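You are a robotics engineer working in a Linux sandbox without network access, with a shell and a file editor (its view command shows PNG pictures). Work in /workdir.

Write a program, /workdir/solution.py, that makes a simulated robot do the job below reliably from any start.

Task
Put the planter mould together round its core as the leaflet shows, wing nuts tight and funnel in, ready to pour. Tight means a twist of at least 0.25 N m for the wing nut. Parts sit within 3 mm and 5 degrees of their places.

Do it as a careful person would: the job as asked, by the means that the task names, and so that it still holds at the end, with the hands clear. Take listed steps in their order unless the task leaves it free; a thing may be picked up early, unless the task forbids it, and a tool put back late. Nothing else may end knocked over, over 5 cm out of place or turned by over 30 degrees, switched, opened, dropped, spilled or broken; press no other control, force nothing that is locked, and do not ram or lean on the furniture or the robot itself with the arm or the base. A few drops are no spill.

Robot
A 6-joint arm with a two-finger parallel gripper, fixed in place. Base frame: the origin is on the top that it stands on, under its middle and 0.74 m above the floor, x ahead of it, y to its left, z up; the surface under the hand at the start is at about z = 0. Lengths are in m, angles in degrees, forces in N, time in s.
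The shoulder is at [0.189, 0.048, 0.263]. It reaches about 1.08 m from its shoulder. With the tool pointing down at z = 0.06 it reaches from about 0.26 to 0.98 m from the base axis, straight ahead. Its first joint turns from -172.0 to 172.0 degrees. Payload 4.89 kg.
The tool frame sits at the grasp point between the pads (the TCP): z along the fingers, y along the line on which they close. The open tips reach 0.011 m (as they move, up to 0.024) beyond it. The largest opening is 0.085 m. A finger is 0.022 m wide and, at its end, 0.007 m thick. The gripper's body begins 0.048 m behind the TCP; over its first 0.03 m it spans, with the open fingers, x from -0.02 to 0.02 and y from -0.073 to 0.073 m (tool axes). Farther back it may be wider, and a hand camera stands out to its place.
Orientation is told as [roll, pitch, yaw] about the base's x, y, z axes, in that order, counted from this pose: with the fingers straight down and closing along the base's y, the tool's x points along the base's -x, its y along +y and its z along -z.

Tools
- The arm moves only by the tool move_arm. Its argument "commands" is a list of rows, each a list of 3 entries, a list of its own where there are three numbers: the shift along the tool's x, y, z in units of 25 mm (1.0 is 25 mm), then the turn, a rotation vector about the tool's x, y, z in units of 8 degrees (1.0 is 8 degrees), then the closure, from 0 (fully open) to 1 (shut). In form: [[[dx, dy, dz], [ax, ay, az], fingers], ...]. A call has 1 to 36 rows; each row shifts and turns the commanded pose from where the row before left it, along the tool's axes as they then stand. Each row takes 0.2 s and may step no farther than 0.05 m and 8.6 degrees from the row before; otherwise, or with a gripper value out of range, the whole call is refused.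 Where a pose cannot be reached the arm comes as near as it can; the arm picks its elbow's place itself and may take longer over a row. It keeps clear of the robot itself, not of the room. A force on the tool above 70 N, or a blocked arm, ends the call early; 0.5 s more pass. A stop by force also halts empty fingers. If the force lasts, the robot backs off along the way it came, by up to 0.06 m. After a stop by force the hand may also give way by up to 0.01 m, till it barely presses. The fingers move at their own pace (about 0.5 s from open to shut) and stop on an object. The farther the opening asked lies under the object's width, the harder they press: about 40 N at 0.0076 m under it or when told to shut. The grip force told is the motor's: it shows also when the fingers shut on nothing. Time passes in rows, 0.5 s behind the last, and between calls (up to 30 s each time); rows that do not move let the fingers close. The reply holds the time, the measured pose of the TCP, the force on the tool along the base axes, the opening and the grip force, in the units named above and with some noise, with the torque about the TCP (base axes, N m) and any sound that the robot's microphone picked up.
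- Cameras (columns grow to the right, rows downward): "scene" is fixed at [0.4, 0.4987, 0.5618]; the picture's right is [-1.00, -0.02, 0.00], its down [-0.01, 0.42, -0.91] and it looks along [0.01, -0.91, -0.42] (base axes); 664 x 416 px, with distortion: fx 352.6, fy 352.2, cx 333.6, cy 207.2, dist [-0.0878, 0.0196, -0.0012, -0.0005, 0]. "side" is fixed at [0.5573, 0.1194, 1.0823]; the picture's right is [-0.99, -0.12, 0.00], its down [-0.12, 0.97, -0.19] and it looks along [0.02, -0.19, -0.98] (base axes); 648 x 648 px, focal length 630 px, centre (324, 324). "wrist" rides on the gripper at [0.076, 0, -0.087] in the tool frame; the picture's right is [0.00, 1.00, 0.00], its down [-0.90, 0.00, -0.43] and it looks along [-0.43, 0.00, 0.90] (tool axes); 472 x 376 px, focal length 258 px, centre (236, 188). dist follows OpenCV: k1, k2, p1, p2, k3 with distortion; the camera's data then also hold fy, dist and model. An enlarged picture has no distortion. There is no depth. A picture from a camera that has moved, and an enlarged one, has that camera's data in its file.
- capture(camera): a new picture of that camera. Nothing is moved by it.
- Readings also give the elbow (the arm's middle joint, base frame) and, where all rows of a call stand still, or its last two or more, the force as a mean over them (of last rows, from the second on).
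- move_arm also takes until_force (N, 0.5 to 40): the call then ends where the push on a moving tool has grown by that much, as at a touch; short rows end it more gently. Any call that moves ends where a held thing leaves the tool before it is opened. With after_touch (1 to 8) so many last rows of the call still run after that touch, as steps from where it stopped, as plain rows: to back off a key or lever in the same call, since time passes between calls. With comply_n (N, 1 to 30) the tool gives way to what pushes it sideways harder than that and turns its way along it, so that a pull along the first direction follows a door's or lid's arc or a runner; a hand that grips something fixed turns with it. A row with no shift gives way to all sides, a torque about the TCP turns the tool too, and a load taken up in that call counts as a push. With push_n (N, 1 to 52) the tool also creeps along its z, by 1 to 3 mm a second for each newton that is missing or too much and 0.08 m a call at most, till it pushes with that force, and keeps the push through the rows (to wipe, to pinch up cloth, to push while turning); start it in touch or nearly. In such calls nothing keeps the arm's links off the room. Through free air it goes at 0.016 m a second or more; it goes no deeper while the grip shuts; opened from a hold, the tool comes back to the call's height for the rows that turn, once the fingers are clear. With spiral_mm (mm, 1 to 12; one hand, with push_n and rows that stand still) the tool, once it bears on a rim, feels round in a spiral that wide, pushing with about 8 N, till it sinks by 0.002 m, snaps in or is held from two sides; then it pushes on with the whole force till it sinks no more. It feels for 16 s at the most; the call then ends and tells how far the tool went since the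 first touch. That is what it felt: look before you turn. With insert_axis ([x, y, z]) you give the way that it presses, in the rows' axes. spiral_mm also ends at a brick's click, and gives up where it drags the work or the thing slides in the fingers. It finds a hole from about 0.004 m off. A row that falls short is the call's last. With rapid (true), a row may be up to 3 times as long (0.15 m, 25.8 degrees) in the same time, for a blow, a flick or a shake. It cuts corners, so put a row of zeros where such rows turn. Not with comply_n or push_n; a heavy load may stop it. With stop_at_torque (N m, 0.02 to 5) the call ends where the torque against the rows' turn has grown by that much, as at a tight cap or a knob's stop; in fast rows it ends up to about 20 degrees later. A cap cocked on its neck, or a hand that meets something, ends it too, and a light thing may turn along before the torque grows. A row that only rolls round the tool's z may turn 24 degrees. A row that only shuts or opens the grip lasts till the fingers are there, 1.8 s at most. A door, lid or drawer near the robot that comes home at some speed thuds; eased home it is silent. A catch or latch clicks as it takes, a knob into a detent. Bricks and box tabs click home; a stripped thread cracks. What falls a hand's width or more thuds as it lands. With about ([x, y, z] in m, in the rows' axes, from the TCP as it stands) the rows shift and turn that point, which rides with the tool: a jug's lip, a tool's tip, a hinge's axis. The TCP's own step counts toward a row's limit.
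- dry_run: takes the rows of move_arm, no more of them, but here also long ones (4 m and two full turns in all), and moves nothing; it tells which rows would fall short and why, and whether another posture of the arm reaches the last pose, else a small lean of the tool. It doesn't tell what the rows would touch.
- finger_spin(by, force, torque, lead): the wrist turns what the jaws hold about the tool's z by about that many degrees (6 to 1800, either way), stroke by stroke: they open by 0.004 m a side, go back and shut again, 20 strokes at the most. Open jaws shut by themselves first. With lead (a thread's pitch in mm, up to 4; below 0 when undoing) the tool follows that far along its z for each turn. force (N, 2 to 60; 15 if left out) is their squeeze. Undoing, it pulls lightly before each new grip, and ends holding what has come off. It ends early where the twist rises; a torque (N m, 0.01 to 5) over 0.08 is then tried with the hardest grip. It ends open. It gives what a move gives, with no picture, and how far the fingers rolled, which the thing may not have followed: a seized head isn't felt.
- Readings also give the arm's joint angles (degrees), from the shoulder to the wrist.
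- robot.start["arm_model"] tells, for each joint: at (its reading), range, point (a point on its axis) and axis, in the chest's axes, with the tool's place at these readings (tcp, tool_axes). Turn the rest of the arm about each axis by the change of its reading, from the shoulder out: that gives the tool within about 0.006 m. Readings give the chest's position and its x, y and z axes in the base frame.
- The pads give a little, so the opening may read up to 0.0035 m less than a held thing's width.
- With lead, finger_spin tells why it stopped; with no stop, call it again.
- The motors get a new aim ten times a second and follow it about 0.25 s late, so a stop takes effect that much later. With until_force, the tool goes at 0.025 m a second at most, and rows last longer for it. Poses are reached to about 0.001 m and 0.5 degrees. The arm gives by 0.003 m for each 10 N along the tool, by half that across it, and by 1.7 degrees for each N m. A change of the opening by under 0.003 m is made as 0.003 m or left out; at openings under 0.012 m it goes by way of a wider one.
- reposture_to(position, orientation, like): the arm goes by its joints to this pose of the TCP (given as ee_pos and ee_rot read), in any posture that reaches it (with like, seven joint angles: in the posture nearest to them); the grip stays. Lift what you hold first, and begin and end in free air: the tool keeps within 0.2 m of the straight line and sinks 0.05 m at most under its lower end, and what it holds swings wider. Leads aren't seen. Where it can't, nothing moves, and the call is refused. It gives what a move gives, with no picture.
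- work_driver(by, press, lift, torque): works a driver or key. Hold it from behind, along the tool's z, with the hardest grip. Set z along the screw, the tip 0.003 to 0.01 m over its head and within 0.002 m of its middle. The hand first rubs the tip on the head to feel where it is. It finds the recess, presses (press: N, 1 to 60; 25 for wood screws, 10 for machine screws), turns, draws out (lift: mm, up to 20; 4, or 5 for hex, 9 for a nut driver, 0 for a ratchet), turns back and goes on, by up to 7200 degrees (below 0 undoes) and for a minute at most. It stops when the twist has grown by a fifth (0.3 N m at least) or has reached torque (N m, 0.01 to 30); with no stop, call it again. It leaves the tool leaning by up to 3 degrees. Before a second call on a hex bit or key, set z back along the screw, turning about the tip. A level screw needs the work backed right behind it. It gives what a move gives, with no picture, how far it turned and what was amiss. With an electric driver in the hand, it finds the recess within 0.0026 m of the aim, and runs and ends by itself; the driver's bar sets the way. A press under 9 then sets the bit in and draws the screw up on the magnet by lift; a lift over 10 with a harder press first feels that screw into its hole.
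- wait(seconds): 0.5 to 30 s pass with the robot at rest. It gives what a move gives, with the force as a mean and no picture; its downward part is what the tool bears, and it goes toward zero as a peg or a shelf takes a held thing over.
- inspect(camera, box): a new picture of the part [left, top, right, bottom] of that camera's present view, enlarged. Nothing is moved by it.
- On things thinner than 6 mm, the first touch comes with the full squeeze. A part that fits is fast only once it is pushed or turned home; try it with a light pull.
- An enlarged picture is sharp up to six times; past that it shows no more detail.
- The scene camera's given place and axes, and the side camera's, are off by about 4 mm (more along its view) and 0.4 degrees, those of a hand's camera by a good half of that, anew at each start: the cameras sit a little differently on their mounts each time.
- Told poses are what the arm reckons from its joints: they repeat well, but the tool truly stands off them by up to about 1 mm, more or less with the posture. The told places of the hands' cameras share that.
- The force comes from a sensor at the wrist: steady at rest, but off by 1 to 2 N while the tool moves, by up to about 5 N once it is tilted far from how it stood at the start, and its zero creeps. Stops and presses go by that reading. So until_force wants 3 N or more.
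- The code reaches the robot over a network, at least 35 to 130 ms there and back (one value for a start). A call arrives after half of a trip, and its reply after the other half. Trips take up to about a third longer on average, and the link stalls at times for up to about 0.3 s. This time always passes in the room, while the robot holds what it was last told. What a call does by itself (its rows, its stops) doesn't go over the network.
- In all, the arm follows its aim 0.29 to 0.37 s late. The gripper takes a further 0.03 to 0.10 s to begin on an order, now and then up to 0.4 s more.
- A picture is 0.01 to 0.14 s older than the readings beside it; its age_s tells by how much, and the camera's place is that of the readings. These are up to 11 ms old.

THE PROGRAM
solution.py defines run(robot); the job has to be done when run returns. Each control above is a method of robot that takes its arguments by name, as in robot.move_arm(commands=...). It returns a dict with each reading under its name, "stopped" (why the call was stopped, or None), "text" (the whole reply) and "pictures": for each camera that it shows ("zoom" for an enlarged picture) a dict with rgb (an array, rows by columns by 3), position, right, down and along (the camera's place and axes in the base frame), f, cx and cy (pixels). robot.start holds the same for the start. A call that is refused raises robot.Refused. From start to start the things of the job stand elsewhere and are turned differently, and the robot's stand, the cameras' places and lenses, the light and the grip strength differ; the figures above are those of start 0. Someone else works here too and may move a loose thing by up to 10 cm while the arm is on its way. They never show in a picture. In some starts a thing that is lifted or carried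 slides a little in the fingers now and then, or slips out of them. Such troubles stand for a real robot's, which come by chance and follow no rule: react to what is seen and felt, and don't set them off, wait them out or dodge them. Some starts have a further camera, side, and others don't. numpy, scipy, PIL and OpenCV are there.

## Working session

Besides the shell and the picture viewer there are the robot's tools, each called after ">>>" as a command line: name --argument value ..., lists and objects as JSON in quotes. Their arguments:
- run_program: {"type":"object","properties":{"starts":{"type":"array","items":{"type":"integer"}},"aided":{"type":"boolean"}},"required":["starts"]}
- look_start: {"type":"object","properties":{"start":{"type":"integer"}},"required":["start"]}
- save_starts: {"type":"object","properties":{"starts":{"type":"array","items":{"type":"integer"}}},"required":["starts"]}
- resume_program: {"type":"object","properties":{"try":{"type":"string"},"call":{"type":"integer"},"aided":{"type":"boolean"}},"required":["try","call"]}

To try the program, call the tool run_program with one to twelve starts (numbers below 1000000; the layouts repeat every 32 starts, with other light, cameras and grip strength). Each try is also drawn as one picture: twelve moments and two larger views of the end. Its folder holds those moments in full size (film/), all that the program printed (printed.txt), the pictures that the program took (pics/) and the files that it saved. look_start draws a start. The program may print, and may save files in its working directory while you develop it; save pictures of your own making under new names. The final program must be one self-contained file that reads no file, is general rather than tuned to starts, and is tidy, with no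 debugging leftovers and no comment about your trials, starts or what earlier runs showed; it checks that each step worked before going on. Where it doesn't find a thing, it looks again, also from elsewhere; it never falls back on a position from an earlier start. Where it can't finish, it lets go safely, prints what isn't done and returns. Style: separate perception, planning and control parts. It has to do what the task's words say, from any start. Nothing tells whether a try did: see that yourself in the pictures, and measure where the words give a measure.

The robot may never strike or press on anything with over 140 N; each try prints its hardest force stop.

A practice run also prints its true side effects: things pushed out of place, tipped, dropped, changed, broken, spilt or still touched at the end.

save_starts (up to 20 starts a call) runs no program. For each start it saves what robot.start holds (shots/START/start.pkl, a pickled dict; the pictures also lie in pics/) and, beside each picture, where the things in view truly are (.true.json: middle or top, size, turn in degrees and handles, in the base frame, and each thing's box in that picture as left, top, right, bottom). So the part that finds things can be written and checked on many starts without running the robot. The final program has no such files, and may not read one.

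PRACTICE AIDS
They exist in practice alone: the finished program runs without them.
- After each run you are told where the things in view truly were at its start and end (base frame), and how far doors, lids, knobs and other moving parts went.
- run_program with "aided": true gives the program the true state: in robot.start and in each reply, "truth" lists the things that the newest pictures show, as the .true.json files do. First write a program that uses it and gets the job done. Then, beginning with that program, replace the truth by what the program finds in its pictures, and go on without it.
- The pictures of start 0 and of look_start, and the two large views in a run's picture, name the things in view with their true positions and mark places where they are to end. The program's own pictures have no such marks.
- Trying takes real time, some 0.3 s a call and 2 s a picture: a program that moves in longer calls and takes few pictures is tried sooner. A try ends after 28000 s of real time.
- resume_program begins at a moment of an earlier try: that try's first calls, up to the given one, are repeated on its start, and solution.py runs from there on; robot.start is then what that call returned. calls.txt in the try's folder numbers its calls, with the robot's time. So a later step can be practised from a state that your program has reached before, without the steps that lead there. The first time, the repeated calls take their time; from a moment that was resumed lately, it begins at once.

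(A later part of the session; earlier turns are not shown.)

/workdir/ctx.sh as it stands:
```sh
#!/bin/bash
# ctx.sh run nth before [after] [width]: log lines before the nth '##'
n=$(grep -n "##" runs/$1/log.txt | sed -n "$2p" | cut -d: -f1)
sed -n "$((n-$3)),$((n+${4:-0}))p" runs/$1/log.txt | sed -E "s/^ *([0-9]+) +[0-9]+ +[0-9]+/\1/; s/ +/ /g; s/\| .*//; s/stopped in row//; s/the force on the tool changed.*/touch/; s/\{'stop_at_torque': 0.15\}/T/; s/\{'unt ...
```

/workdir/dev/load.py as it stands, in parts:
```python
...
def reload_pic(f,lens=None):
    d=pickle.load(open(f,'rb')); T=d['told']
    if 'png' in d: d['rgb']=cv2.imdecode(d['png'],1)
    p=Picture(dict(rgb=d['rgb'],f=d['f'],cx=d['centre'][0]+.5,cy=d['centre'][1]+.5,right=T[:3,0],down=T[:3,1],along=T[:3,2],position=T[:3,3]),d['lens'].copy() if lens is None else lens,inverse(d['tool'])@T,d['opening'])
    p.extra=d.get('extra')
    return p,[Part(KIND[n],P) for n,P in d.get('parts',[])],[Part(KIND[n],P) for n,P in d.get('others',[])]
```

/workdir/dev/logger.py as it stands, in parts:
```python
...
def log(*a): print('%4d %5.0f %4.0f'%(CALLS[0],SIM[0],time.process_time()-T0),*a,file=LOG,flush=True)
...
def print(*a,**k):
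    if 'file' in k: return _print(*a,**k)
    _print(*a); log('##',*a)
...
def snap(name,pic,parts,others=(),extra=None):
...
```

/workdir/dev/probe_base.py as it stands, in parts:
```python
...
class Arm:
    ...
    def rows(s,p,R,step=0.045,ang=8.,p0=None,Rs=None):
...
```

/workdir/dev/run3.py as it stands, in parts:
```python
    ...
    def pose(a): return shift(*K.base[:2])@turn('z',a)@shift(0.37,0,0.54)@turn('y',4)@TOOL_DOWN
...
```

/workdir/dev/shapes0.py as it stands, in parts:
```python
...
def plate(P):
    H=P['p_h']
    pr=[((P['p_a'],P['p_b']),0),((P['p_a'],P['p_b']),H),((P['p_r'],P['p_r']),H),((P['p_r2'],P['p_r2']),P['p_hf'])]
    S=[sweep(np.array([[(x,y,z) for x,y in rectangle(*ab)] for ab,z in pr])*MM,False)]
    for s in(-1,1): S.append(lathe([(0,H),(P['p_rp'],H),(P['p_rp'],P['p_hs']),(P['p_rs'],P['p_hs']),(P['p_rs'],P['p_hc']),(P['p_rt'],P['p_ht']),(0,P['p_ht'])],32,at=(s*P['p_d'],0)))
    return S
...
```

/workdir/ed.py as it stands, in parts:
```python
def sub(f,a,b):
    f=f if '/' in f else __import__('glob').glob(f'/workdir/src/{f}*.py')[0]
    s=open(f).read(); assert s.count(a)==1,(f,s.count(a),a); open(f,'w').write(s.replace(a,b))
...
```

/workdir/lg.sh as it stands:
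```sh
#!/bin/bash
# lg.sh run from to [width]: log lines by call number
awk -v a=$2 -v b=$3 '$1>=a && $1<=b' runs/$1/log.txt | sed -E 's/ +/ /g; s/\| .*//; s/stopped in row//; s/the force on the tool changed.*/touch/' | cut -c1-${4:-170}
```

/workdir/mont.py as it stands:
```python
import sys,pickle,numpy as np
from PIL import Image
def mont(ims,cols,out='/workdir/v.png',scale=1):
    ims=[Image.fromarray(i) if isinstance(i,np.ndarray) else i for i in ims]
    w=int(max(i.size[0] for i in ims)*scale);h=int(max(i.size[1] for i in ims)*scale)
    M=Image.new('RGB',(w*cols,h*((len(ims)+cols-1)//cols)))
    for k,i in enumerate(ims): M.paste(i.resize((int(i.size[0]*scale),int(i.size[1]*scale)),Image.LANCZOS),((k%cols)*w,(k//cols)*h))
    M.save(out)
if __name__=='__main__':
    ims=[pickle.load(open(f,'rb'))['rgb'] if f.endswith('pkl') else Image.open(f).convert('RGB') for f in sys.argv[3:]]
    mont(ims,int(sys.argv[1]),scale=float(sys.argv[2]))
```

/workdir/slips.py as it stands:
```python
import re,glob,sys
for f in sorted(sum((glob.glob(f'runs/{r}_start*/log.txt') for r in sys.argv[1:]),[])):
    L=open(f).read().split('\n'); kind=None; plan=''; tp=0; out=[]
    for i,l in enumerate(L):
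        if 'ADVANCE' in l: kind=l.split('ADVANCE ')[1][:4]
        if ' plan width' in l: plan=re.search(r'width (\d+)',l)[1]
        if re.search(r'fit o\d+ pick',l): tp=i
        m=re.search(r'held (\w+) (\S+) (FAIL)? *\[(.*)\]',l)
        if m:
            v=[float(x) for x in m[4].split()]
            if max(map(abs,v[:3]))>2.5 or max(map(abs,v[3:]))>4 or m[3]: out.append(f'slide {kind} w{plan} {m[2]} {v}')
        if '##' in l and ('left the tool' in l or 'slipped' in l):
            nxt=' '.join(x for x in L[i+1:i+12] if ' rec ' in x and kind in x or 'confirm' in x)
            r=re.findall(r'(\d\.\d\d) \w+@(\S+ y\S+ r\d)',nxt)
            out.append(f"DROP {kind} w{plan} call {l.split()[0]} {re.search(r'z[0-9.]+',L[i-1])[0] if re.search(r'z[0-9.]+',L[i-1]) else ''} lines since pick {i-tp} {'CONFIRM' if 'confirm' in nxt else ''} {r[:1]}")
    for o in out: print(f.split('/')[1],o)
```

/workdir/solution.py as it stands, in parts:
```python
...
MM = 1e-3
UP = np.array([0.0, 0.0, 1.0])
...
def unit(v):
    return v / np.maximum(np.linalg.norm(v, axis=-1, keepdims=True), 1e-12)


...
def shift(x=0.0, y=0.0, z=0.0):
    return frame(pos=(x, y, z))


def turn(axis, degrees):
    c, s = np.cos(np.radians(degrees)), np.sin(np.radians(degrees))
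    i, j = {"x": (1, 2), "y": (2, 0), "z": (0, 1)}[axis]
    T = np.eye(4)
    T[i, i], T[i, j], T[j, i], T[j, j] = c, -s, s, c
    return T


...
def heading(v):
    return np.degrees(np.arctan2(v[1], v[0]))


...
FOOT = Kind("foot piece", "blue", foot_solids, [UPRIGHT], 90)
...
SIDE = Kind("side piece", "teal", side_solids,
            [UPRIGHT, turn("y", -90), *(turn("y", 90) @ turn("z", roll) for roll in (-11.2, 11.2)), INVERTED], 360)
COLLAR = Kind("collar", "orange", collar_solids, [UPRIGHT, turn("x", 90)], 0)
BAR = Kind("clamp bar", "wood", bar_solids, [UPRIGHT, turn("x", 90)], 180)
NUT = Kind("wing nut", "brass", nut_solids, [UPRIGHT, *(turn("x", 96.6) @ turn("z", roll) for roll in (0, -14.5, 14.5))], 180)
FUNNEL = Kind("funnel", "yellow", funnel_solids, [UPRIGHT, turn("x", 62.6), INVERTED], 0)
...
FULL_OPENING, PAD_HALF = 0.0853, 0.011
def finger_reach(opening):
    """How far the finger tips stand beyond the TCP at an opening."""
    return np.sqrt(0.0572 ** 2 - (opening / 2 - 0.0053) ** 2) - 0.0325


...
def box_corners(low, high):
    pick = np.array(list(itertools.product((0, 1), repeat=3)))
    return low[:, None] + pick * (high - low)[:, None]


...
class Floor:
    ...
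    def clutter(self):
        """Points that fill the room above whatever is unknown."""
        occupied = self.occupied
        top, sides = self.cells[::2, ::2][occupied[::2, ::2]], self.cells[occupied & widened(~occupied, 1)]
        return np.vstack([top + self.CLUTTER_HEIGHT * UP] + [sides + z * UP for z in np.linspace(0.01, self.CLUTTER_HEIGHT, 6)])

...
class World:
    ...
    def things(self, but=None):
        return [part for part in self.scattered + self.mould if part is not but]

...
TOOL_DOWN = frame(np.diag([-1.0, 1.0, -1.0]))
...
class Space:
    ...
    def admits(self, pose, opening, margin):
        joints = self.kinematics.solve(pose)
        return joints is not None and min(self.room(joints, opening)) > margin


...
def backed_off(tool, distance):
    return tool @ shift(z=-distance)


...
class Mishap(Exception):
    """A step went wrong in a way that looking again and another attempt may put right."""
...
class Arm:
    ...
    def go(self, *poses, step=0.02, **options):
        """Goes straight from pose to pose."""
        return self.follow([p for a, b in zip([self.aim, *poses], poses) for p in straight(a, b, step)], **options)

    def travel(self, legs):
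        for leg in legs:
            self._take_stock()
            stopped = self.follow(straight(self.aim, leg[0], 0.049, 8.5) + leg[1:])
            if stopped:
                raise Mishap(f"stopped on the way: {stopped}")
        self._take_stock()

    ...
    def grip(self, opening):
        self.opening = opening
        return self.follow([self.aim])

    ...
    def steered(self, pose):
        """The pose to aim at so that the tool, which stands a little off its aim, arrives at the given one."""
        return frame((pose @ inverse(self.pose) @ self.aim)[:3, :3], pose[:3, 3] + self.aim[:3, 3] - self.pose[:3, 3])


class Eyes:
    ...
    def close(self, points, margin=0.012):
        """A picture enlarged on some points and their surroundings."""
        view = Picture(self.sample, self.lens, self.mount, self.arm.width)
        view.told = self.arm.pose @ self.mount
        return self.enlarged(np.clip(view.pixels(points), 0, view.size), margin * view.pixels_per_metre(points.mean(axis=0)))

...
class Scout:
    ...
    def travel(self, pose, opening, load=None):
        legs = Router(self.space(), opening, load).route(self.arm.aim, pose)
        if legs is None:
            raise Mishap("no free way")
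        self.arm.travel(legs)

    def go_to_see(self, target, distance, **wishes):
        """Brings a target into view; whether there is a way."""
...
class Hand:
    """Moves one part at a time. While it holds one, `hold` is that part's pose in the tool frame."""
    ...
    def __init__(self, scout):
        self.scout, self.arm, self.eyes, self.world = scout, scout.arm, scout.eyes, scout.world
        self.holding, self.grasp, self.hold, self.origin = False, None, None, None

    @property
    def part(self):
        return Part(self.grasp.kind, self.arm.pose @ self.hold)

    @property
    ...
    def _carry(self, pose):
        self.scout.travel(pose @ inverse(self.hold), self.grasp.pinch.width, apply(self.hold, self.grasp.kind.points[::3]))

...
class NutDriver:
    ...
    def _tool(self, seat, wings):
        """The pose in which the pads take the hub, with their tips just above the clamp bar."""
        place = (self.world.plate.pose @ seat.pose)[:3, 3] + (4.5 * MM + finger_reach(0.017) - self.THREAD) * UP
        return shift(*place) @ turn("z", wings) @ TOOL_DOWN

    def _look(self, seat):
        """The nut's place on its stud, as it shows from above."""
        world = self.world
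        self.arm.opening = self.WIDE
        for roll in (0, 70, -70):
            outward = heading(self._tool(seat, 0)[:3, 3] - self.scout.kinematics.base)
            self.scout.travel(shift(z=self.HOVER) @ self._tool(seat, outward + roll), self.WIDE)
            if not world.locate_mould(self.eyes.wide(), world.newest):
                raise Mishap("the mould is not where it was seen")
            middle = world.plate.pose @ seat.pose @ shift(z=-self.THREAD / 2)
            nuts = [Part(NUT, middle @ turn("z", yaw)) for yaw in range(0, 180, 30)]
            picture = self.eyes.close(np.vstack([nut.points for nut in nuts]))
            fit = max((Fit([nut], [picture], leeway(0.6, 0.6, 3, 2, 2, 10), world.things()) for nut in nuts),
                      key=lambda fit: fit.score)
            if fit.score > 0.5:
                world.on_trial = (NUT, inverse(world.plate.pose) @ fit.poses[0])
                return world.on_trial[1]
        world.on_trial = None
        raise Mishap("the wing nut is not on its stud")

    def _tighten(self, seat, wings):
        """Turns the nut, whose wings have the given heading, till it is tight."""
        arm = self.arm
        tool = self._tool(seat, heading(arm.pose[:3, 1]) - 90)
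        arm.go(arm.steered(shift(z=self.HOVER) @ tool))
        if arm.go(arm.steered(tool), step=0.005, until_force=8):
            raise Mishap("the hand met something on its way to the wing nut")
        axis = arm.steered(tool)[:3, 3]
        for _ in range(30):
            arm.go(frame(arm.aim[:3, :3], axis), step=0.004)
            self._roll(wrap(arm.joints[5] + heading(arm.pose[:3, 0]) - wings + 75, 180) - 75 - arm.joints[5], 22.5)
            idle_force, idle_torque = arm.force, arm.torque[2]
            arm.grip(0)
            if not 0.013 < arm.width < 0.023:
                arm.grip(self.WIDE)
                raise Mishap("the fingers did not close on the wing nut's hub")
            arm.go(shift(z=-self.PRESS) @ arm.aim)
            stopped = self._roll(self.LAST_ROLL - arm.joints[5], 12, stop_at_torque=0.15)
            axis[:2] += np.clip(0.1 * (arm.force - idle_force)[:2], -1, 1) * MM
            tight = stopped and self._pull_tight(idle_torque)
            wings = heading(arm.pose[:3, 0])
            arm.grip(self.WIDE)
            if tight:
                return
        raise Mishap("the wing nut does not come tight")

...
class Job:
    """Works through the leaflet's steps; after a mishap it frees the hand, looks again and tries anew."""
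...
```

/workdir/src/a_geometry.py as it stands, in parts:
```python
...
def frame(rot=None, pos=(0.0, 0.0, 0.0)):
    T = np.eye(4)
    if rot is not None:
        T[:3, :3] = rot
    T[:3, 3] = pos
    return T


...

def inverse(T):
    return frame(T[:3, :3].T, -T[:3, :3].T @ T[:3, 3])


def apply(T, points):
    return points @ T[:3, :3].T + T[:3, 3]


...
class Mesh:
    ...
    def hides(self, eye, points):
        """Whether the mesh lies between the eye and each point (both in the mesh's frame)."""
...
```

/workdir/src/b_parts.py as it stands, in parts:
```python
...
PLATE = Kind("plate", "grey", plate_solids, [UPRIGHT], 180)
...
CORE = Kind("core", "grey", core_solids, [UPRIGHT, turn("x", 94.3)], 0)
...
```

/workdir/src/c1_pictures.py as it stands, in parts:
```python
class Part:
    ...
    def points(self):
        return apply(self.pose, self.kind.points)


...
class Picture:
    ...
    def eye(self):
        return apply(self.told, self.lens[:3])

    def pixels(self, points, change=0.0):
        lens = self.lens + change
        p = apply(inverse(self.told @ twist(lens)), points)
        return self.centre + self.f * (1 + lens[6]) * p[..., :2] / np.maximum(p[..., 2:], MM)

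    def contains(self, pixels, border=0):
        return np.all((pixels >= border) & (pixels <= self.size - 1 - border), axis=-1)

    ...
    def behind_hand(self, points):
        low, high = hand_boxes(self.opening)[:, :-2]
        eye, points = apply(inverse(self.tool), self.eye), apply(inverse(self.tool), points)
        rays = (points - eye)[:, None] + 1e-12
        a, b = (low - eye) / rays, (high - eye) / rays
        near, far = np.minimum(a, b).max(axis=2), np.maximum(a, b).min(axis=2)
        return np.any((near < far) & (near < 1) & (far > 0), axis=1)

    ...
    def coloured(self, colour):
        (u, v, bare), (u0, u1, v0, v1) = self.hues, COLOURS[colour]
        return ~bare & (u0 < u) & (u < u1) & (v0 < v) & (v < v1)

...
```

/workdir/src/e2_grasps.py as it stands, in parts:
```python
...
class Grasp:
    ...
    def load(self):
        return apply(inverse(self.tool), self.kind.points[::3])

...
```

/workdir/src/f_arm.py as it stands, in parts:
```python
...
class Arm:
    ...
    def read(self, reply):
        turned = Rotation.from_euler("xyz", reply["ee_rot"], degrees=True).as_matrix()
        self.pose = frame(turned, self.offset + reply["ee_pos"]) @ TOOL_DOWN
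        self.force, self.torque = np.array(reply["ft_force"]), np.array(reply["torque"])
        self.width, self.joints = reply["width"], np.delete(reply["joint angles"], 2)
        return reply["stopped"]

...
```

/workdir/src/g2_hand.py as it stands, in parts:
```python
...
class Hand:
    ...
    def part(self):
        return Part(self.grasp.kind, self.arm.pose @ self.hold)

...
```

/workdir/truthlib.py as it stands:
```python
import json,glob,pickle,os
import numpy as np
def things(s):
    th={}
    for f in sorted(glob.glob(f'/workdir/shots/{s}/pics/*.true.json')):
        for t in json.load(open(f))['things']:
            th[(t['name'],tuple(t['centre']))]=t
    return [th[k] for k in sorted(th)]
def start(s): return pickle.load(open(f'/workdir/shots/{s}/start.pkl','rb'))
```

View /workdir/v.png

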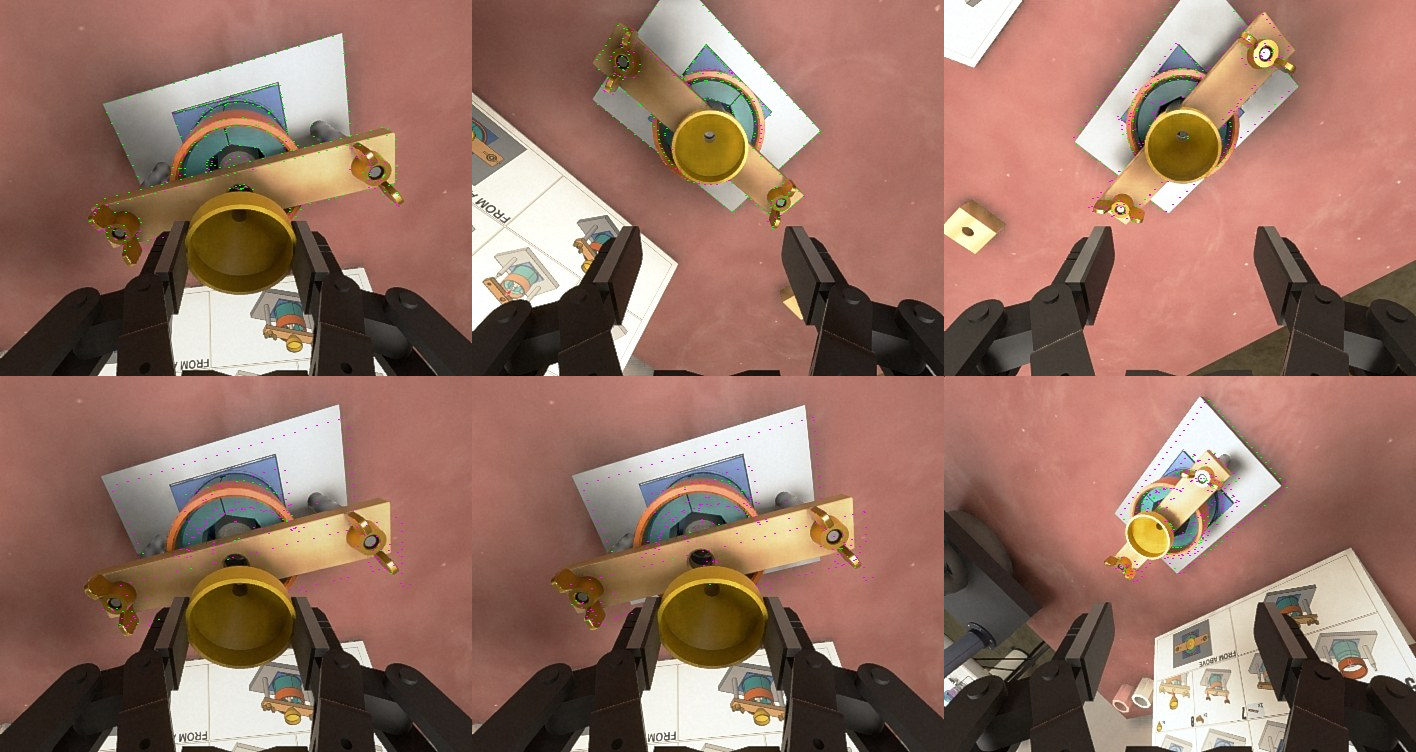

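```bash
cd /workdir && python3 - <<'E'
import pickle,glob,numpy as np
for f in sorted(glob.glob('runs/021_start17/o*_locate_mould.pkl'))[-12:]:
    d=pickle.load(open(f,'rb')); R=d['parts'][0][1][:3,:3]; print(f[-22:-16],'%.1e'%abs(R.T@R-np.eye(3)).max(),end='; ')
E
echo; bash ctx.sh 021_start16 2 8 14 140; echo; bash ctx.sh 021_start22 1 10 22 140
```

```text
/o159_ 8.6e-05; /o160_ 2.6e-04; /o162_ 7.8e-04; /o169_ 2.3e-03; /o171_ 7.0e-03; /o173_ 2.1e-02; /o178_ 6.1e-02; /o180_ 6.1e-02; /o181_ 6.1e-02; /o183_ 6.7e-16; /o191_ 2.0e-15; /o193_ 6.4e-15; 
168 rec o086 0.90 side@64,887,33 y-98 r0 like 0.96
168 observed o087 eye [ 48. 857. 306.] foreign 434 
168 plan width 19 slant 0 tilt 0>0 final effort 4
170 fit o088 pick side 0.94 [ 0.1 0.1 0.1 0. 0. -0. ]
171 mv 7 U8 z100.6 [-0.3 0.2 0.2 -0.2 0.1 -0.2] F [-0.4 0.5 0.9] Tz 0.00 w30.8 q6 90 
172 mv 6 U8 z80.1 [ 0.2 0.4 -0.2 -0.4 0.3 -0.1] F [-0.2 0.7 1. ] Tz 0.03 w30.8 q6 90 
173 mv 1 z80.5 [ 0.2 0.4 0.2 -0.4 0.3 0.1] F [-0.6 0.6 1.3] Tz 0.02 w18.7 q6 89 
176 mv 13 z230.8 [ 0.7 0.4 0.1 -0.1 0.3 0.1] F [-0.9 1.2 0.6] Tz 0.00 w0.0 q6 21 STOP  13: the held thing left the tool; the command heard: 
176 ## stopped on the way:  13: the held thing left the tool; the commanded pose is now the measured one.
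177 mv 1 z231.0 [ 0.7 0.4 0.3 -0. 0.2 0.1] F [-0.6 0.9 0.5] Tz 0.01 w30.8 q6 21 
178 == ADVANCE side piece
179 fit o089 confirm side 0.47/0.66 [ -9.2 -3. -12.3 9.2 7.3 2.5]
180 see [309. 563. 59.] 0.2 True tilt 0
181 fit o090 locate_mould plat 0.86 [-0. 0.2 -0. 0. 0. -0.2]
182 fit o091 confirm side 0.15/0.61 [ 0.1 -3. -13.4 18.8 10. -0.3]
183 see [309. 564. 59.] 0.2 True tilt 0
184 fit o092 locate_mould plat 0.83/0.84 [-0.4 0.3 -0.1 0. 0. 0.2]
185 fit o093 confirm side 0.26/0.54 FAIL [0. 0. 0. 0. 0. 0.]
185 ## the side piece does not sit in its place.
185 == ADVANCE side piece
186 see [309. 564. 59.] 0.28 True tilt 20
187 fit o094 examine side 0.77/0.79 [-2.9 7. -2.7 -5.9 -1.3 -2.2]
187 plan NONE 147

152 mv 5 U8 z79.7 [ 0.3 1.5 -0.5 -0.1 0. -0.1] F [0. 0.1 0.1] Tz 0.02 w31.1 q6 31 
153 mv 1 z79.8 [ 0.2 1.4 -0.4 -0.1 0. -0.1] F [0. 0.2 0.5] Tz 0.01 w18.9 q6 31 
157 fit o074 held side 0.93 [-0.7 0.2 -4.4 0.4 -0.7 -1.2]
158 fit o075 locate_mould plat 0.85 [ 0.3 0.4 0. 0. 0. -0. ]
159 mv 1 z192.1 [ 0.3 -0.7 0.6 0.2 -0.3 -0.1] F [-0.1 0. -0.4] Tz 0.01 w18.9 q6 -0 
160 fit o076 held side 0.88 [ 0. -0.1 -0.1 0. 0. -0.1]
161 fit o077 locate_mould plat 0.86 [-0.1 -0.5 0. 0. 0. 0. ]
162 mv 1 z192.0 [ 0.6 -0.2 0.8 0.2 0.1 0.2] F [ 0.9 0. -1.2] Tz 0.00 w18.9 q6 -1 
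163 mv 1 z191.6 [ 0.4 -0.6 0.8 -0.1 0. 0.1] F [ 0.7 0.2 -1.2] Tz 0.01 w18.9 q6 -0 
164 mv 16 U8 z150.3 [ 0.2 -0.8 -0.1 0.3 -0.1 0. ] F [ 0.7 0.5 -0.3] Tz 0.00 w0.0 q6 -1 STOP  9: the held thing left the tool; the commande
164 ## the side piece slipped out of the fingers.
165 mv 1 z150.2 [ 0.2 -0.9 -0.2 0.3 -0.1 0. ] F [0.6 0.4 0.2] Tz 0.01 w30.7 q6 -1 
166 == ADVANCE side piece
167 fit o078 confirm side 0.21/0.59 [ -7.4 9.5 -5.4 -0.2 -16.3 -2.1]
168 see [ 505. -222. 58.] 0.2 True tilt 0
169 fit o079 locate_mould plat 0.87 [-0.1 0.4 0. 0. 0. 0. ]
170 fit o080 confirm side 0.64/0.65 [ 1.2 7.4 -2.7 -4.9 1.5 0.6]
171 see [ 505. -222. 58.] 0.2 True tilt 0
172 fit o081 locate_mould plat 0.84/0.85 [-0.1 -0. 0.3 0. 0. 0. ]
173 fit o082 confirm side 0.33/0.69 [ 3.8 -2.8 -21.4 5.1 5.9 1.3]
173 ## the side piece does not sit in its place.
173 == ADVANCE side piece
174 see [ 509. -224. 37.] 0.28 True tilt 20
175 fit o083 observe clam 0.92 [-0.7 -1. -0.1 0. 0. -0.5]
176 rec o084 0.83 side@475,-317,13 y125 r2 like 0.99
177 rec o085 0.00 none at [ 426. -439.] 
179 observed o086 eye [ 535. -324. 297.] foreign 412 
181 see [ 475. -317. 13.] 0.28 True tilt 0
182 fit o087 observe clam 0.91 [0.6 0.3 0. 0. 0. 0. ]
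183 rec o088 0.79 side@476,-317,13 y114 r2 like 0.99
183 observed o089 eye [ 448. -382. 282.] foreign 412 
183 plan NONE 13
183 ## there is no way to take the side piece.
```

```bash
cd /workdir && python3 mont.py 3 1 runs/021_start16/o{089,091,094}_*.jpg runs/021_start22/o{078,080,086}_*.jpg; bash lg.sh 021_start16 186 236 130 | grep -v ' mv ' | cut -d' ' -f2,5- | head -50
```

```text
186 see [309. 564. 59.] 0.28 True tilt 20
187 fit o094 examine side 0.77/0.79 [-2.9 7. -2.7 -5.9 -1.3 -2.2]
187 plan NONE 147
187 ## Trying again: there is no way to take the side piece.
187 == ADVANCE side piece
188 see [-27. 884. 34.] 0.28 True tilt 0
190 rec o095 0.15 core@-168,960,16 y-89 r1 like 0.71
191 rec o096 0.00 none at [-173. 1062.] 
192 rec o097 0.84 side@-26,884,33 y-56 r0 like 0.96
193 observed o098 eye [ 15. 934. 300.] foreign 456 
193 plan NONE 1616
193 ## Trying again: there is no way to take the side piece.
193 == ADVANCE side piece
194 see [-26. 884. 33.] 0.28 True tilt 0
196 rec o099 0.18 core@-147,980,17 y35 r1 like 0.69
197 rec o100 0.81 side@-27,884,33 y-56 r0 like 0.96
197 observed o101 eye [-39. 820. 300.] foreign 458 
197 plan NONE 1616
197 ## Trying again: there is no way to take the side piece.
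197 == ADVANCE side piece
198 see [306. 571. 56.] 0.28 True tilt 20
199 fit o102 examine side 0.14/0.58 [-12.3 -9.5 -9.6 6.6 -5.7 10.5]
199 plan NONE 146
199 ## Trying again: there is no way to take the side piece.
199 == ADVANCE side piece
200 see [294. 561. 46.] 0.28 True tilt 20
201 fit o103 examine side 0.09/0.66 [ 6.4 14.9 4.6 -11.6 -3.8 -4.6]
201 plan NONE 144
201 ## Trying again: there is no way to take the side piece.
201 == ADVANCE side piece
202 see [-27. 884. 33.] 0.28 True tilt 0
204 rec o104 0.85 side@-27,884,33 y-56 r0 like 0.91
205 observed o105 eye [-77. 926. 301.] foreign 458 
205 plan NONE 1616
205 ## Trying again: there is no way to take the side piece.
205 == ADVANCE side piece
206 see [-27. 884. 33.] 0.28 True tilt 0
208 rec o106 0.86 side@-27,884,33 y-56 r0 like 0.91
209 observed o107 eye [-77. 926. 301.] foreign 458 
209 plan NONE 1616
209 ## Trying again: there is no way to take the side piece.
209 == ADVANCE side piece
210 see [300. 576. 51.] 0.28 True tilt 20
211 fit o108 examine side 0.17/0.63 [ 12.7 4.1 -11.6 2.4 5.6 -6.9]
211 plan NONE 143
211 ## Trying again: there is no way to take the side piece.
211 == ADVANCE side piece
212 see [313. 580. 39.] 0.28 True tilt 28
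214 rec o109 0.15 core@106,51,17 y11 r1 like 0.71
215 rec o110 0.18 side@399,529,14 y57 r2 like 0.84
```

View /workdir/v.png

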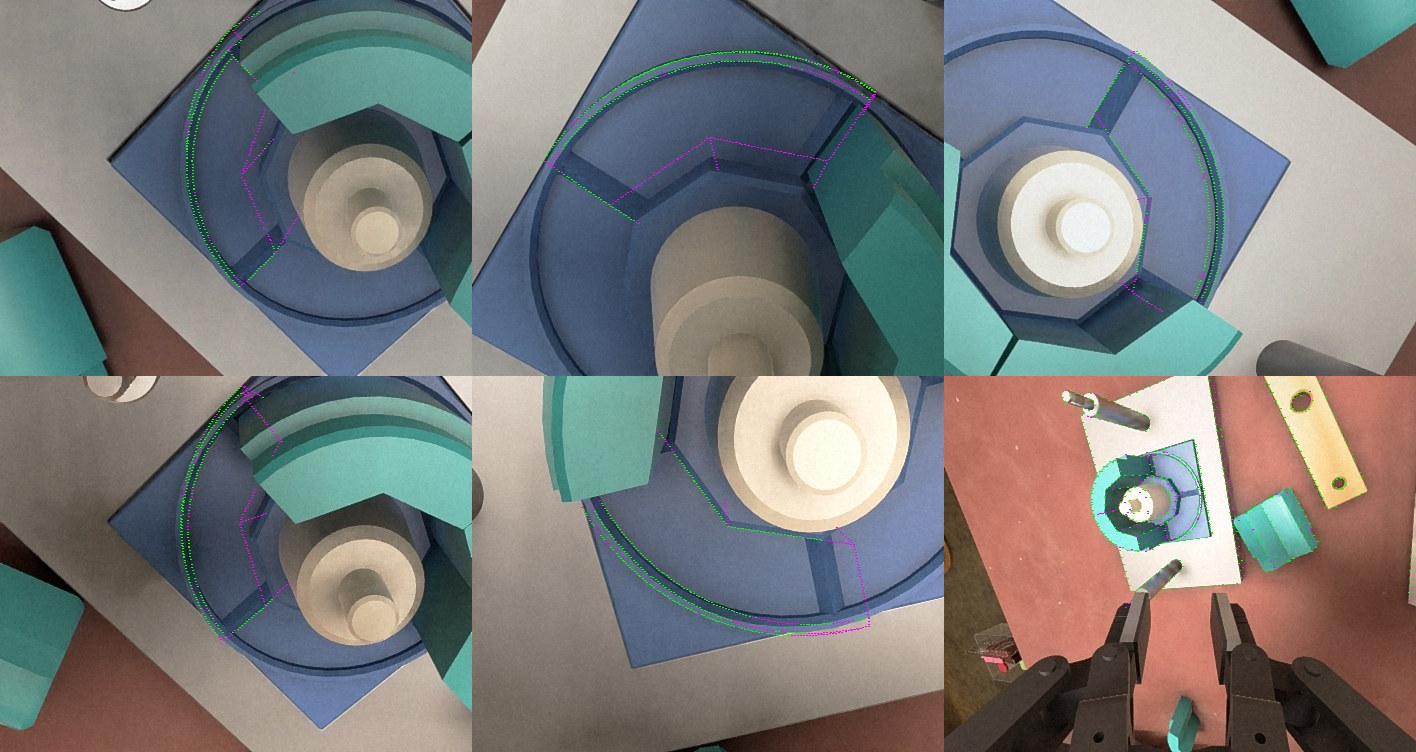

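```bash
cd /workdir && for s in 14 17 24; do bash ctx.sh 021_start$s 1 5 7 110 | grep -v 'rec o.* 0\.[012]'; echo; done; bash ctx.sh 021_start23 1 12 12 130; python3 slips.py 020 021 | grep DROP | cut -c1-130
```

```text
95 rec o055 0.82 core@218,-37,31 y0 r0 like 0.98
97 observed o056 eye [255. -27. 308.] foreign 340 
97 plan width 12 slant 30 tilt 30>30 final effort 16
98 mv 3 z114.8 [ 0.8 0.3 0.7 0.2 -0. -0.2] F [1.3 0.3 1.2] Tz 0.10 w32.4 q6 -14 
99 fit o057 pick core 0.00/0.00 FAIL [0. 0. 0. 0. 0. 0.]
99 ## the core is not where it was seen.
99 == ADVANCE core
100 see [218. -37. 31.] 0.28 True tilt 28
103 rec o059 0.89 core@172,-125,30 y0 r0 like 0.97
104 observed o060 eye [ 228. -118. 299.] foreign 340 
105 see [ 172. -125. 30.] 0.28 True tilt 20

89 rec o054 0.86 core@738,-219,30 y0 r0 like 0.98
91 observed o056 eye [ 668. -217. 301.] foreign 390 
91 plan width 12 slant 0 tilt 0>0 final effort 18
93 fit o057 pick core 0.01/0.03 FAIL [0. 0. 0. 0. 0. 0.]
93 ## the core is not where it was seen.
93 == ADVANCE core
94 mv 3 z214.3 [ 0.3 0.4 -1.1 0. 0.1 0.2] F [ 0.5 -0.4 0.1] Tz -0.02 w32.4 q6 154 
94 see [ 738. -219. 30.] 0.28 True tilt 0
95 fit o058 observe coll 0.92 [-1.6 -0.2 -0.2 0. 0. 0. ]
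95 fit o059 observe funn 0.95 [-0.8 0. -0. 0. 0. 0. ]
96 rec o060 0.91 core@709,-148,30 y0 r0 like 0.97

80 rec o046 0.92 core@664,-241,30 y0 r0 like 0.98
80 observed o047 eye [ 704. -183. 304.] foreign 387 
80 plan width 12 slant 0 tilt 0>0 final effort 18
81 mv 3 z122.3 [ 0.4 -0.2 -0.6 -0.5 -0.2 -0.2] F [-0.4 0.4 0. ] Tz -0.01 w31.6 q6 87 
82 fit o048 pick core 0.03/0.19 FAIL [0. 0. 0. 0. 0. 0.]
82 ## the core is not where it was seen.
82 == ADVANCE core
83 see [ 664. -241. 30.] 0.28 True tilt 1
84 fit o049 observe clam 0.74/0.73 [-0.8 -0.5 0.1 0. 0. 0.1]
84 fit o050 observe coll 0.86 [ 0.7 -0.2 -0.1 0. 0. 0. ]
85 rec o051 0.91 core@750,-233,30 y0 r0 like 0.98
86 observed o052 eye [ 607. -200. 303.] foreign 387 
87 see [ 750. -233. 30.] 0.28 True tilt 0

374 plan width 42 slant 72 tilt 26>72 final effort 198
376 fit o123 pick wing 0.49/0.73 [-1.1 0.3 -1.6 -9.8 2.2 0.4]
377 mv 11 U8 z43.6 [ 0.2 1.1 -1.9 0.1 -0.2 -0.2] F [ 0.3 -0.1 0.5] Tz -0.01 w56.8 q6 98 
378 mv 5 U8 z26.6 [ 0.3 0.9 -1.2 -0. -0.1 0.3] F [0.2 0.1 0.1] Tz 0.01 w56.8 q6 97 
379 mv 6 U4 z23.0 [ 0.7 0.8 0.1 0.1 -0.2 0.2] F [ 0.8 -0.2 -0.7] Tz -0.02 w55.7 q6 97 STOP  6: touch
380 mv 1 z25.5 [ 0.5 0.6 -0.6 0.1 -0.2 0.2] F [ 0.2 -0.3 -1.1] Tz -0.03 w56.0 q6 97 
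381 mv 1 z25.4 [ 0.3 0.4 -1.4 0.1 -0.2 0.2] F [ 0.4 0.1 -0.8] Tz -0.03 w56.0 q6 97 
382 mv 1 z26.3 [ 1. 0.8 -1.3 0.1 -0.2 0.2] F [ 0.1 -0.4 -1.3] Tz -0.03 w56.0 q6 97 
383 mv 1 z26.2 [ 1. 0.8 -1.4 0.1 -0.2 0.2] F [ 0.1 -0.1 -0.9] Tz -0.03 w42.0 q6 97 
384 mv 1 z26.2 [ 1. 0.8 -1.4 0.1 -0.2 0.2] F [ 0.2 -0.2 -1. ] Tz -0.03 w42.0 q6 97 
389 fit o124 held wing 0.74/0.76 [ 0.7 -0.3 0.7 0.3 0. 0.1]
390 fit o125 locate_mould plat 0.77/0.73 [-1.1 0.9 0.1 0. 0. 0.1]
390 ## the wing nut has slid too far in the fingers.
391 mv 1 z161.8 [-0.3 0.3 -0.3 -0. -0.1 0.1] F [ 1. -2. -5.] Tz -0.20 w42.0 q6 -5 
394 mv 11 U5 z26.2 [-0.5 -0.6 0.6 -0.2 0.2 0.1] F [-0.1 -0.1 0.5] Tz 0.00 w42.0 q6 97 
395 mv 1 z25.2 [-0.5 -0.6 -0.4 -0.2 0.2 0.1] F [-0.1 0. 0. ] Tz -0.02 w55.7 q6 97 
396 == ADVANCE wing nut
397 see [ 29. -650. 7.] 0.28 True tilt 20
399 rec o126 0.69 wing@29,-653,7 y72 r3 like 0.89
399 observed o127 eye [ 93. -729. 272.] foreign 299 
399 plan width 42 slant 101 tilt 4>101 final effort 174
401 fit o128 pick wing 0.80/0.81 [-0.3 -0.1 -0.3 1.7 -0.6 -0.4]
402 mv 7 U8 z45.0 [-0.5 -0.3 0.2 -0.2 0.2 0.4] F [-0.7 0.2 0. ] Tz 0.01 w55.7 q6 92 
403 mv 6 U8 z24.6 [ 0.2 -0.1 0. -0.1 -0.2 0.3] F [-0.2 0. 0.1] Tz 0.01 w55.7 q6 92 
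404 mv 6 U4 z21.5 [ 0.1 -0.2 -0.1 -0.1 -0.1 0.3] F [-0.2 0.4 1.6] Tz 0.02 w55.7 q6 92 STOP  6: touch
020_start3 DROP side w17 call 207 z218.8 lines since pick 5  [('0.93', '803,-311,13 y-167 r3')]
020_start5 DROP side w19 call 139 z108.4 lines since pick 5  [('0.90', '349,-707,13 y-178 r1')]
020_start6 DROP coll w7 call 216 z130.7 lines since pick 5  [('0.85', '396,-354,17 y0 r0')]
020_start7 DROP wing w42 call 397 z145.6 lines since pick 10  [('0.06', '405,-171,8 y-8 r3')]
021_start16 DROP side w19 call 176 z230.8 lines since pick 5 CONFIRM []
021_start16 DROP wing w42 call 492 z144.4 lines since pick 14  []
021_start18 DROP foot w50 call 85 z61.2 lines since pick 5  [('0.96', '-21,-701,16 y61 r0')]
021_start18 DROP foot w50 call 105 z63.4 lines since pick 12 CONFIRM []
021_start19 DROP side w19 call 106 z103.8 lines since pick 5  [('0.95', '316,-600,13 y71 r1')]
021_start19 DROP side w65 call 145 z57.9 lines since pick 10  [('0.98', '77,-648,12 y-175 r1')]
021_start19 DROP side w65 call 183 z62.2 lines since pick 10  [('0.96', '4,-694,12 y-59 r1')]
021_start22 DROP side w19 call 164 z150.3 lines since pick 12 CONFIRM []
021_start22 DROP side w19 call 212 z164.6 lines since pick 5  [('0.95', '570,-29,13 y139 r1')]
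```

```bash
cd /workdir
cat dev/load.py dev/common.py ed.py | head -90; python3 - <<'E'
from ed import *
sub('a_','''def inverse(T):
    return frame(T[:3, :3].T, -T[:3, :3].T @ T[:3, 3])
''','''def inverse(T):
    return np.linalg.inv(T)
''')
E
```

```text
import glob as _g
for _f in sorted(_g.glob('/workdir/src/*.py')): exec(compile(open(_f).read(),_f,'exec'))
exec(open('/workdir/dev/common.py').read())
np.set_printoptions(precision=2,suppress=True,linewidth=170)
def overlay(pic,parts,others=(),hand=False):
    im=pic.rgb.copy()
    if parts:
        P,n=visible_edges(pic,parts,others); u=pic.pixels(P); d=pic.distance_to_edge(u,n)
        for (x,y),e in zip(np.rint(u).astype(int),d): im[y:y+2,x:x+2]=(0,255,0) if e<1.6 else (255,0,255)
    if hand:
        m=pic.hand_mask.astype(np.uint8); im[(m-cv2.erode(m,np.ones((3,3))))>0]=(255,255,0)
    return im
def dpose(A,B):
    return np.r_[(B[:3,3]-A[:3,3])*1e3,np.degrees(rotation_vector(B@inverse(A)))]
KIND={k.name:k for k in KINDS+[LEAFLET]}
def reload_pic(f,lens=None):
    d=pickle.load(open(f,'rb')); T=d['told']
    if 'png' in d: d['rgb']=cv2.imdecode(d['png'],1)
    p=Picture(dict(rgb=d['rgb'],f=d['f'],cx=d['centre'][0]+.5,cy=d['centre'][1]+.5,right=T[:3,0],down=T[:3,1],along=T[:3,2],position=T[:3,3]),d['lens'].copy() if lens is None else lens,inverse(d['tool'])@T,d['opening'])
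    p.extra=d.get('extra')
    return p,[Part(KIND[n],P) for n,P in d.get('parts',[])],[Part(KIND[n],P) for n,P in d.get('others',[])]
import sys,pickle,glob,time
sys.path.insert(0,'/workdir')
from mont import mont
from truthlib import *
NAME={'clamping plate':'PLATE','foot piece':'FOOT','core':'CORE','side piece':'SIDE','collar':'COLLAR','clamp bar':'BAR','wing nut':'NUT','sprue funnel':'FUNNEL'}
def true_pose(t):
    k=globals()[NAME[t['name']]]; c=np.array(t['centre'],float)
    if k is SIDE:
        R=turn('z',t['yaw']+45); return k,frame(R[:3,:3],c-apply(R,np.array([32.6-SIDE_RADIUS,0,33])*MM))
    if k is NUT: return k,k.lying(1,c[0],c[1],t['yaw'])
    if k is FUNNEL and t['tilt']>30: return k,None
    return k,k.lying(0,c[0],c[1],t['yaw'])
def true_world(th):
    parts=[];clouds=[];wall=(np.array([1.,0,0]),5.)
    for t in th:
        c=np.array(t['centre'],float)
        if t['name'] in NAME:
            k,p=true_pose(t)
            if p is None: p=k.lying(1,c[0],c[1],t['yaw'])
            parts.append(Part(k,p))
        elif t['name']=='leaflet':
            T=shift(c[0],c[1])@turn('z',t['yaw'])
            m=Mesh([sweep(np.array([[(x,-96.5,0),(x,57,265),(x,96,0)] for x in(-210,210)])*MM,False)])
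            clouds.append(apply(T,surface_points(m,0.008))); n=T[:3,1]; wall=(n,n@apply(T,np.array([0,0.105,0])))
        elif abs(t['foot_top_z'][0])<0.01:
            s=np.array(t['size'])*500
            clouds.append(apply(shift(c[0],c[1])@turn('z',t['yaw']),surface_points(Mesh([slab(rectangle(s[0],s[1]),0,2*s[2])]),0.006)))
    return parts,clouds,wall
def true_spots(space,parts,near):
    g=np.stack(np.meshgrid(np.arange(-1,1,.02),np.arange(-1,1,.02)),-1).reshape(-1,2)
    r=np.linalg.norm(g-space.kinematics.base[:2],axis=1); g=g[(r>.38)&(r<.72)]
    hull=cv2.convexHull(np.array([p.centre[:2] for p in parts],np.float32))
    g=g[[cv2.pointPolygonTest(hull,tuple(map(float,x)),True)>-0.06 for x in g]]
    d=cKDTree(space.cloud[:,:2]).query(g)[0]; sc=np.minimum(d,0.16)-0.1*np.linalg.norm(g-near[:2],axis=1); out=[]
    for i in np.argsort(-sc):
        if d[i]>0.06 and all(np.linalg.norm(g[i]-o)>0.1 for o in out): out.append(g[i])
    return out[:3]
def parts_of_room(sp,joints,opening,load=None):
    tool,links=sp.kinematics.chain(joints); corners=apply(tool,box_corners(*hand_boxes(opening))); n,o=sp.wall; s,e,r=(c[2:] for c in links)
    h=distances_to_hand(apply(inverse(tool),sp.cloud),opening)
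    d=dict(fing=h[:2].min()+0.003,hand=h[2:].min(),htab=corners[2:,:,2].min(),hwall=o-(corners@n).max(),links=distance_to_links(sp.sparse,s,e,r+.02).min(),plinth=distance_to_links(PLINTH_POINTS,s,e,r+.003),ltab=np.min(np.minimum(s[:,2],e[:,2])-r),lwall=np.min(o-np.maximum(s@n,e@n)-r),
      self=distance_to_links(corners.reshape(-1,3),*(c[:5] for c in links)).min()-.005,self2=distance_to_links(np.array([s[-1],e[-1]]),*(c[:4] for c in links)).min()-.055,
      pole=float(sp.kinematics.swing(joints[1])[0]<=joints[0]<=sp.kinematics.swing(joints[1])[1]))
    if load is not None: d['load']=sp.tree.query(apply(tool,load))[0].min()
    k=min(d,key=d.get); return k,d[k]
def why(sp,g,stop):
    tool=stop.pose@g.tool; h=apply(tool,box_corners(*hand_boxes(g.pinch.opening)))[...,2]
    if h[2:].min()<.004: return 'table'
    for i,p in enumerate([tool,shift(z=stop.entry+.008)@tool,backed_off(tool,.02),backed_off(tool,.055)]):
        q=sp.kinematics.solve(p,6)
        if q is None: return 'ik%d'%i
        k,v=parts_of_room(sp,q,g.pinch.opening)
        if v<.004: return k+str(i)
    return 'ok' if g.fits else 'fits'
def sub(f,a,b):
    f=f if '/' in f else __import__('glob').glob(f'/workdir/src/{f}*.py')[0]
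    s=open(f).read(); assert s.count(a)==1,(f,s.count(a),a); open(f,'w').write(s.replace(a,b))
def between(f,a,b,new):
    f=f if '/' in f else __import__('glob').glob(f'/workdir/src/{f}*.py')[0]
    s=open(f).read(); i=s.index(a); j=s.index(b,i) if b else len(s); open(f,'w').write(s[:i]+new+s[j:])
```

```bash
cd /workdir && cat > t_hue.py <<'E'
exec(open('dev/load.py').read())
def shown_pixels(pic,part,others):
    P=part.points[::max(1,len(part.points)//400)]
    ok=pic.contains(pic.pixels(P),2)&~pic.behind_hand(P)
    for o in [part,*others]:
        L=inverse(o.pose); ok[ok]=~o.kind.mesh.hides(apply(L,pic.eye),apply(L,P[ok]))
    return np.rint(pic.pixels(P[ok])).astype(int)
from collections import defaultdict
S=defaultdict(list); rows=[]
for f in sorted(glob.glob('runs/02[01]_start*/o*_confirm.pkl')):
    pic,parts,others=reload_pic(f); p=parts[0]; u=shown_pixels(pic,p,others)
    if len(u)<5: continue
    share=pic.coloured(p.kind.colour)[u[:,1],u[:,0]].mean(); S[p.kind.name].append((round(float(share),2),f[5:-12]))
    if p.kind is CORE:
        pl=[o for o in others if o.kind is PLATE][0]; w=shown_pixels(pic,pl,[p]+[o for o in others if o is not pl])
        U,V,_=pic.hues
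        if len(w)>3: rows.append((f[5:-17],*[np.percentile(A[x[:,1],x[:,0]],[10,50,90]).round(2) for A in (U,V) for x in (u,w)]))
for k,v in S.items(): v.sort(); print(k,len(v),[x for x in v[:8]],v[len(v)//2][0])
for r in rows[::2]: print(*r)
E
python3 t_hue.py
```

```text
foot piece 24 [(0.98, '020_start11/o044'), (0.98, '020_start3/o051'), (0.98, '021_start22/o041'), (0.98, '021_start25/o038'), (0.99, '020_start13/o047'), (0.99, '020_start2/o048'), (0.99, '020_start5/o044'), (0.99, '020_start6/o045')] 0.99
core 24 [(0.77, '020_start2/o061'), (0.81, '021_start14/o069'), (0.91, '020_start9/o049'), (0.91, '021_start18/o066'), (0.92, '020_start10/o059'), (0.92, '021_start15/o049'), (0.93, '020_start12/o050'), (0.93, '021_start25/o050')] 0.96
side piece 97 [(0.0, '021_start22/o082'), (0.01, '021_start22/o080'), (0.06, '021_start16/o089'), (0.07, '021_start16/o091'), (0.07, '021_start22/o078'), (0.17, '021_start16/o093'), (0.55, '021_start24/o075'), (0.57, '020_start10/o068')] 0.84
collar 21 [(0.26, '021_start21/o102'), (0.27, '020_start3/o127'), (0.36, '020_start13/o105'), (0.4, '020_start12/o103'), (0.43, '021_start25/o104'), (0.45, '020_start7/o112'), (0.45, '020_start9/o100'), (0.46, '021_start19/o151')] 0.52
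clamp bar 21 [(0.92, '021_start17/o138'), (0.93, '020_start4/o118'), (0.93, '021_start19/o159'), (0.94, '020_start10/o113'), (0.94, '020_start8/o109'), (0.94, '021_start24/o131'), (0.95, '020_start6/o119'), (0.95, '020_start7/o118')] 0.96
funnel 21 [(0.81, '021_start25/o135'), (0.87, '021_start15/o136'), (0.87, '021_start16/o185'), (0.89, '020_start6/o154'), (0.9, '020_start4/o158'), (0.9, '020_start9/o135'), (0.9, '021_start17/o174'), (0.91, '020_start11/o145')] 0.93
020_start10 [-0.35 -0.29 -0.26] [-0.43 -0.32 -0.28] [-0.14 -0.03  0.02] [-0.29 -0.11 -0.08]
020_start9 [-0.37 -0.29 -0.27] [-0.34 -0.31 -0.31] [-0.19 -0.03  0.01] [-0.09 -0.07 -0.05]
```

```bash
cd /workdir && python3 - <<'E'
from ed import *
sub('g2','''        self.scout, self.arm, self.eyes, self.world = scout, scout.arm, scout.eyes, scout.world

    def screw_down(self, seat):
        """Returns the place of the tight nut."""
        wings =''','''        self.scout, self.arm, self.eyes, self.world = scout, scout.arm, scout.eyes, scout.world
        self.lean = np.eye(4)

    def screw_down(self, seat):
        """Returns the place of the tight nut."""
        self._choose_lean(seat)
        wings =''')
sub('g2','''        place = (self.world.plate.pose @ seat.pose)[:3, 3] + (4.5 * MM + finger_reach(0.017) - self.THREAD) * UP
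        return shift(*place) @ turn("z", wings) @ TOOL_DOWN
''','''        hub = (self.world.plate.pose @ seat.pose)[:3, 3] + (9 * MM - self.THREAD) * UP
        return shift(*hub) @ self.lean @ shift(z=finger_reach(0.017) - 4.5 * MM) @ turn("z", wings) @ TOOL_DOWN

    def _hover(self, seat, roll):
        outward = heading((self.world.plate.pose @ seat.pose)[:3, 3] - self.scout.kinematics.base)
        return backed_off(self._tool(seat, outward + roll), self.HOVER)

    def _choose_lean(self, seat):
        """The hand stands upright over the stud, or leans as little as the arm needs to get there."""
        space = self.scout.space()
        for angle, way in itertools.product(range(9), range(0, 360, 30)):
            self.lean = turn("z", way) @ turn("y", angle) @ turn("z", -way)
            if space.admits(self._hover(seat, 0), self.WIDE, 2 * MM):
                return
        raise Mishap("the stud is out of reach")
''')
sub('g2','''            outward = heading(self._tool(seat, 0)[:3, 3] - self.scout.kinematics.base)
            self.scout.travel(shift(z=self.HOVER) @ self._tool(seat, outward + roll), self.WIDE)
''','''            self.scout.travel(self._hover(seat, roll), self.WIDE)
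''')
sub('g2','''        arm.go(arm.steered(shift(z=self.HOVER) @ tool))
''','''        arm.go(arm.steered(backed_off(tool, self.HOVER)))
''')
E
cat > dev/dropper.py <<'E'
import os,re
_n=int((re.findall(r'start(\d+)',os.getcwd()) or [0])[-1]); RNG=np.random.default_rng()
ORDER=[FOOT,CORE,SIDE,COLLAR,BAR,NUT,FUNNEL]
FOCUS=RNG.choice([0,1,1,2,2,2,3,4,5,5,6]); DROPS={}
log('focus',ORDER[FOCUS].name,os.getcwd())
_insert=Hand.insert
def truth_of(arm,kind):
    t=arm.robot.capture(camera='wrist').get('truth') or []
    return [x for x in t if x['name'].endswith(kind.name)]
def insert(s,seat,place):
    k=ORDER.index(seat.kind); n=DROPS.get(seat.kind,0)
    if k<FOCUS or n>=(4 if k==FOCUS else 2) or RNG.random()>(0.9 if k==FOCUS else 0.6): return _insert(s,seat,place)
    DROPS[seat.kind]=n+1
    high=max(s.OVER_STUDS-place[2,3],seat.entry+0.008); mode=RNG.choice(['way','high','low'])
    goal=s.world.plate.pose@place; back=unit((s.arm.pose[:3,3]-goal[:3,3])*(1,1,0))
    s._carry(shift(*(back*RNG.uniform(0.01,0.08)*(mode=='way')+RNG.normal(0,0.001,3)+UP*(seat.entry+0.008 if mode=='low' else high)))@goal)
    s.arm.grip(s.grasp.pinch.opening); s.arm.go(shift(z=0.05)@s.arm.aim); s.arm.grip(0)
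    log('DROPPED',seat.kind.name,mode)
    if RECORD:
        aim=s.arm.aim; used=[]; names=[]; s.arm.opening=FULL_OPENING
        for _ in range(3):
            if s.scout.go_to_see(s.world.plate.pose[:3,3]+0.05*UP,0.3,used=used):
                pic=s.eyes.close(apply(s.world.plate.pose,box_corners(np.array([[-.14,-.11,0]]),np.array([[.14,.11,.1]]))[0]),0); used.append(pic.eye)
                T=truth_of(s.arm,seat.kind)
                names.append(snap('drop',pic,[],s.world.things(),dict(kind=seat.kind.name,truth=T,goal=goal,seated=len(s.world.seated),wall=s.world.wall,clutter=s.world.floor.clutter())))
        L=inverse(s.world.plate.pose)
        log('RECORD',seat.kind.name,mode,names,[(tuple(int(v) for v in (apply(L,np.array(t['centre']))*1e3).round()),t.get('tilt')) for t in T])
        s.scout.travel(aim,FULL_OPENING); s.arm.grip(0)
    raise Mishap(f"the {seat.kind.name} slipped out of the fingers")
RECORD=True
Hand.insert=insert
Job.ATTEMPTS=8
_p=_print
def print(*a,**k):
    if 'file' in k: return _p(*a,**k)
    log('##',*a)
    if not str(a[0]).startswith('Trying'): _p(*a)
E
cat build.py; python3 build.py dev/logger.py dev/dropper.py && python3 -c "import ast;ast.parse(open('solution.py').read())"
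```

```text
import glob,sys
src=''.join(open(f).read() for f in sorted(glob.glob('/workdir/src/*.py')))
for f in sys.argv[1:]: src+='\n\n'+open(f).read()
open('/workdir/solution.py','w').write(src); compile(src,'solution.py','exec'); print(src.count('\n'),'lines')
2204 lines
```

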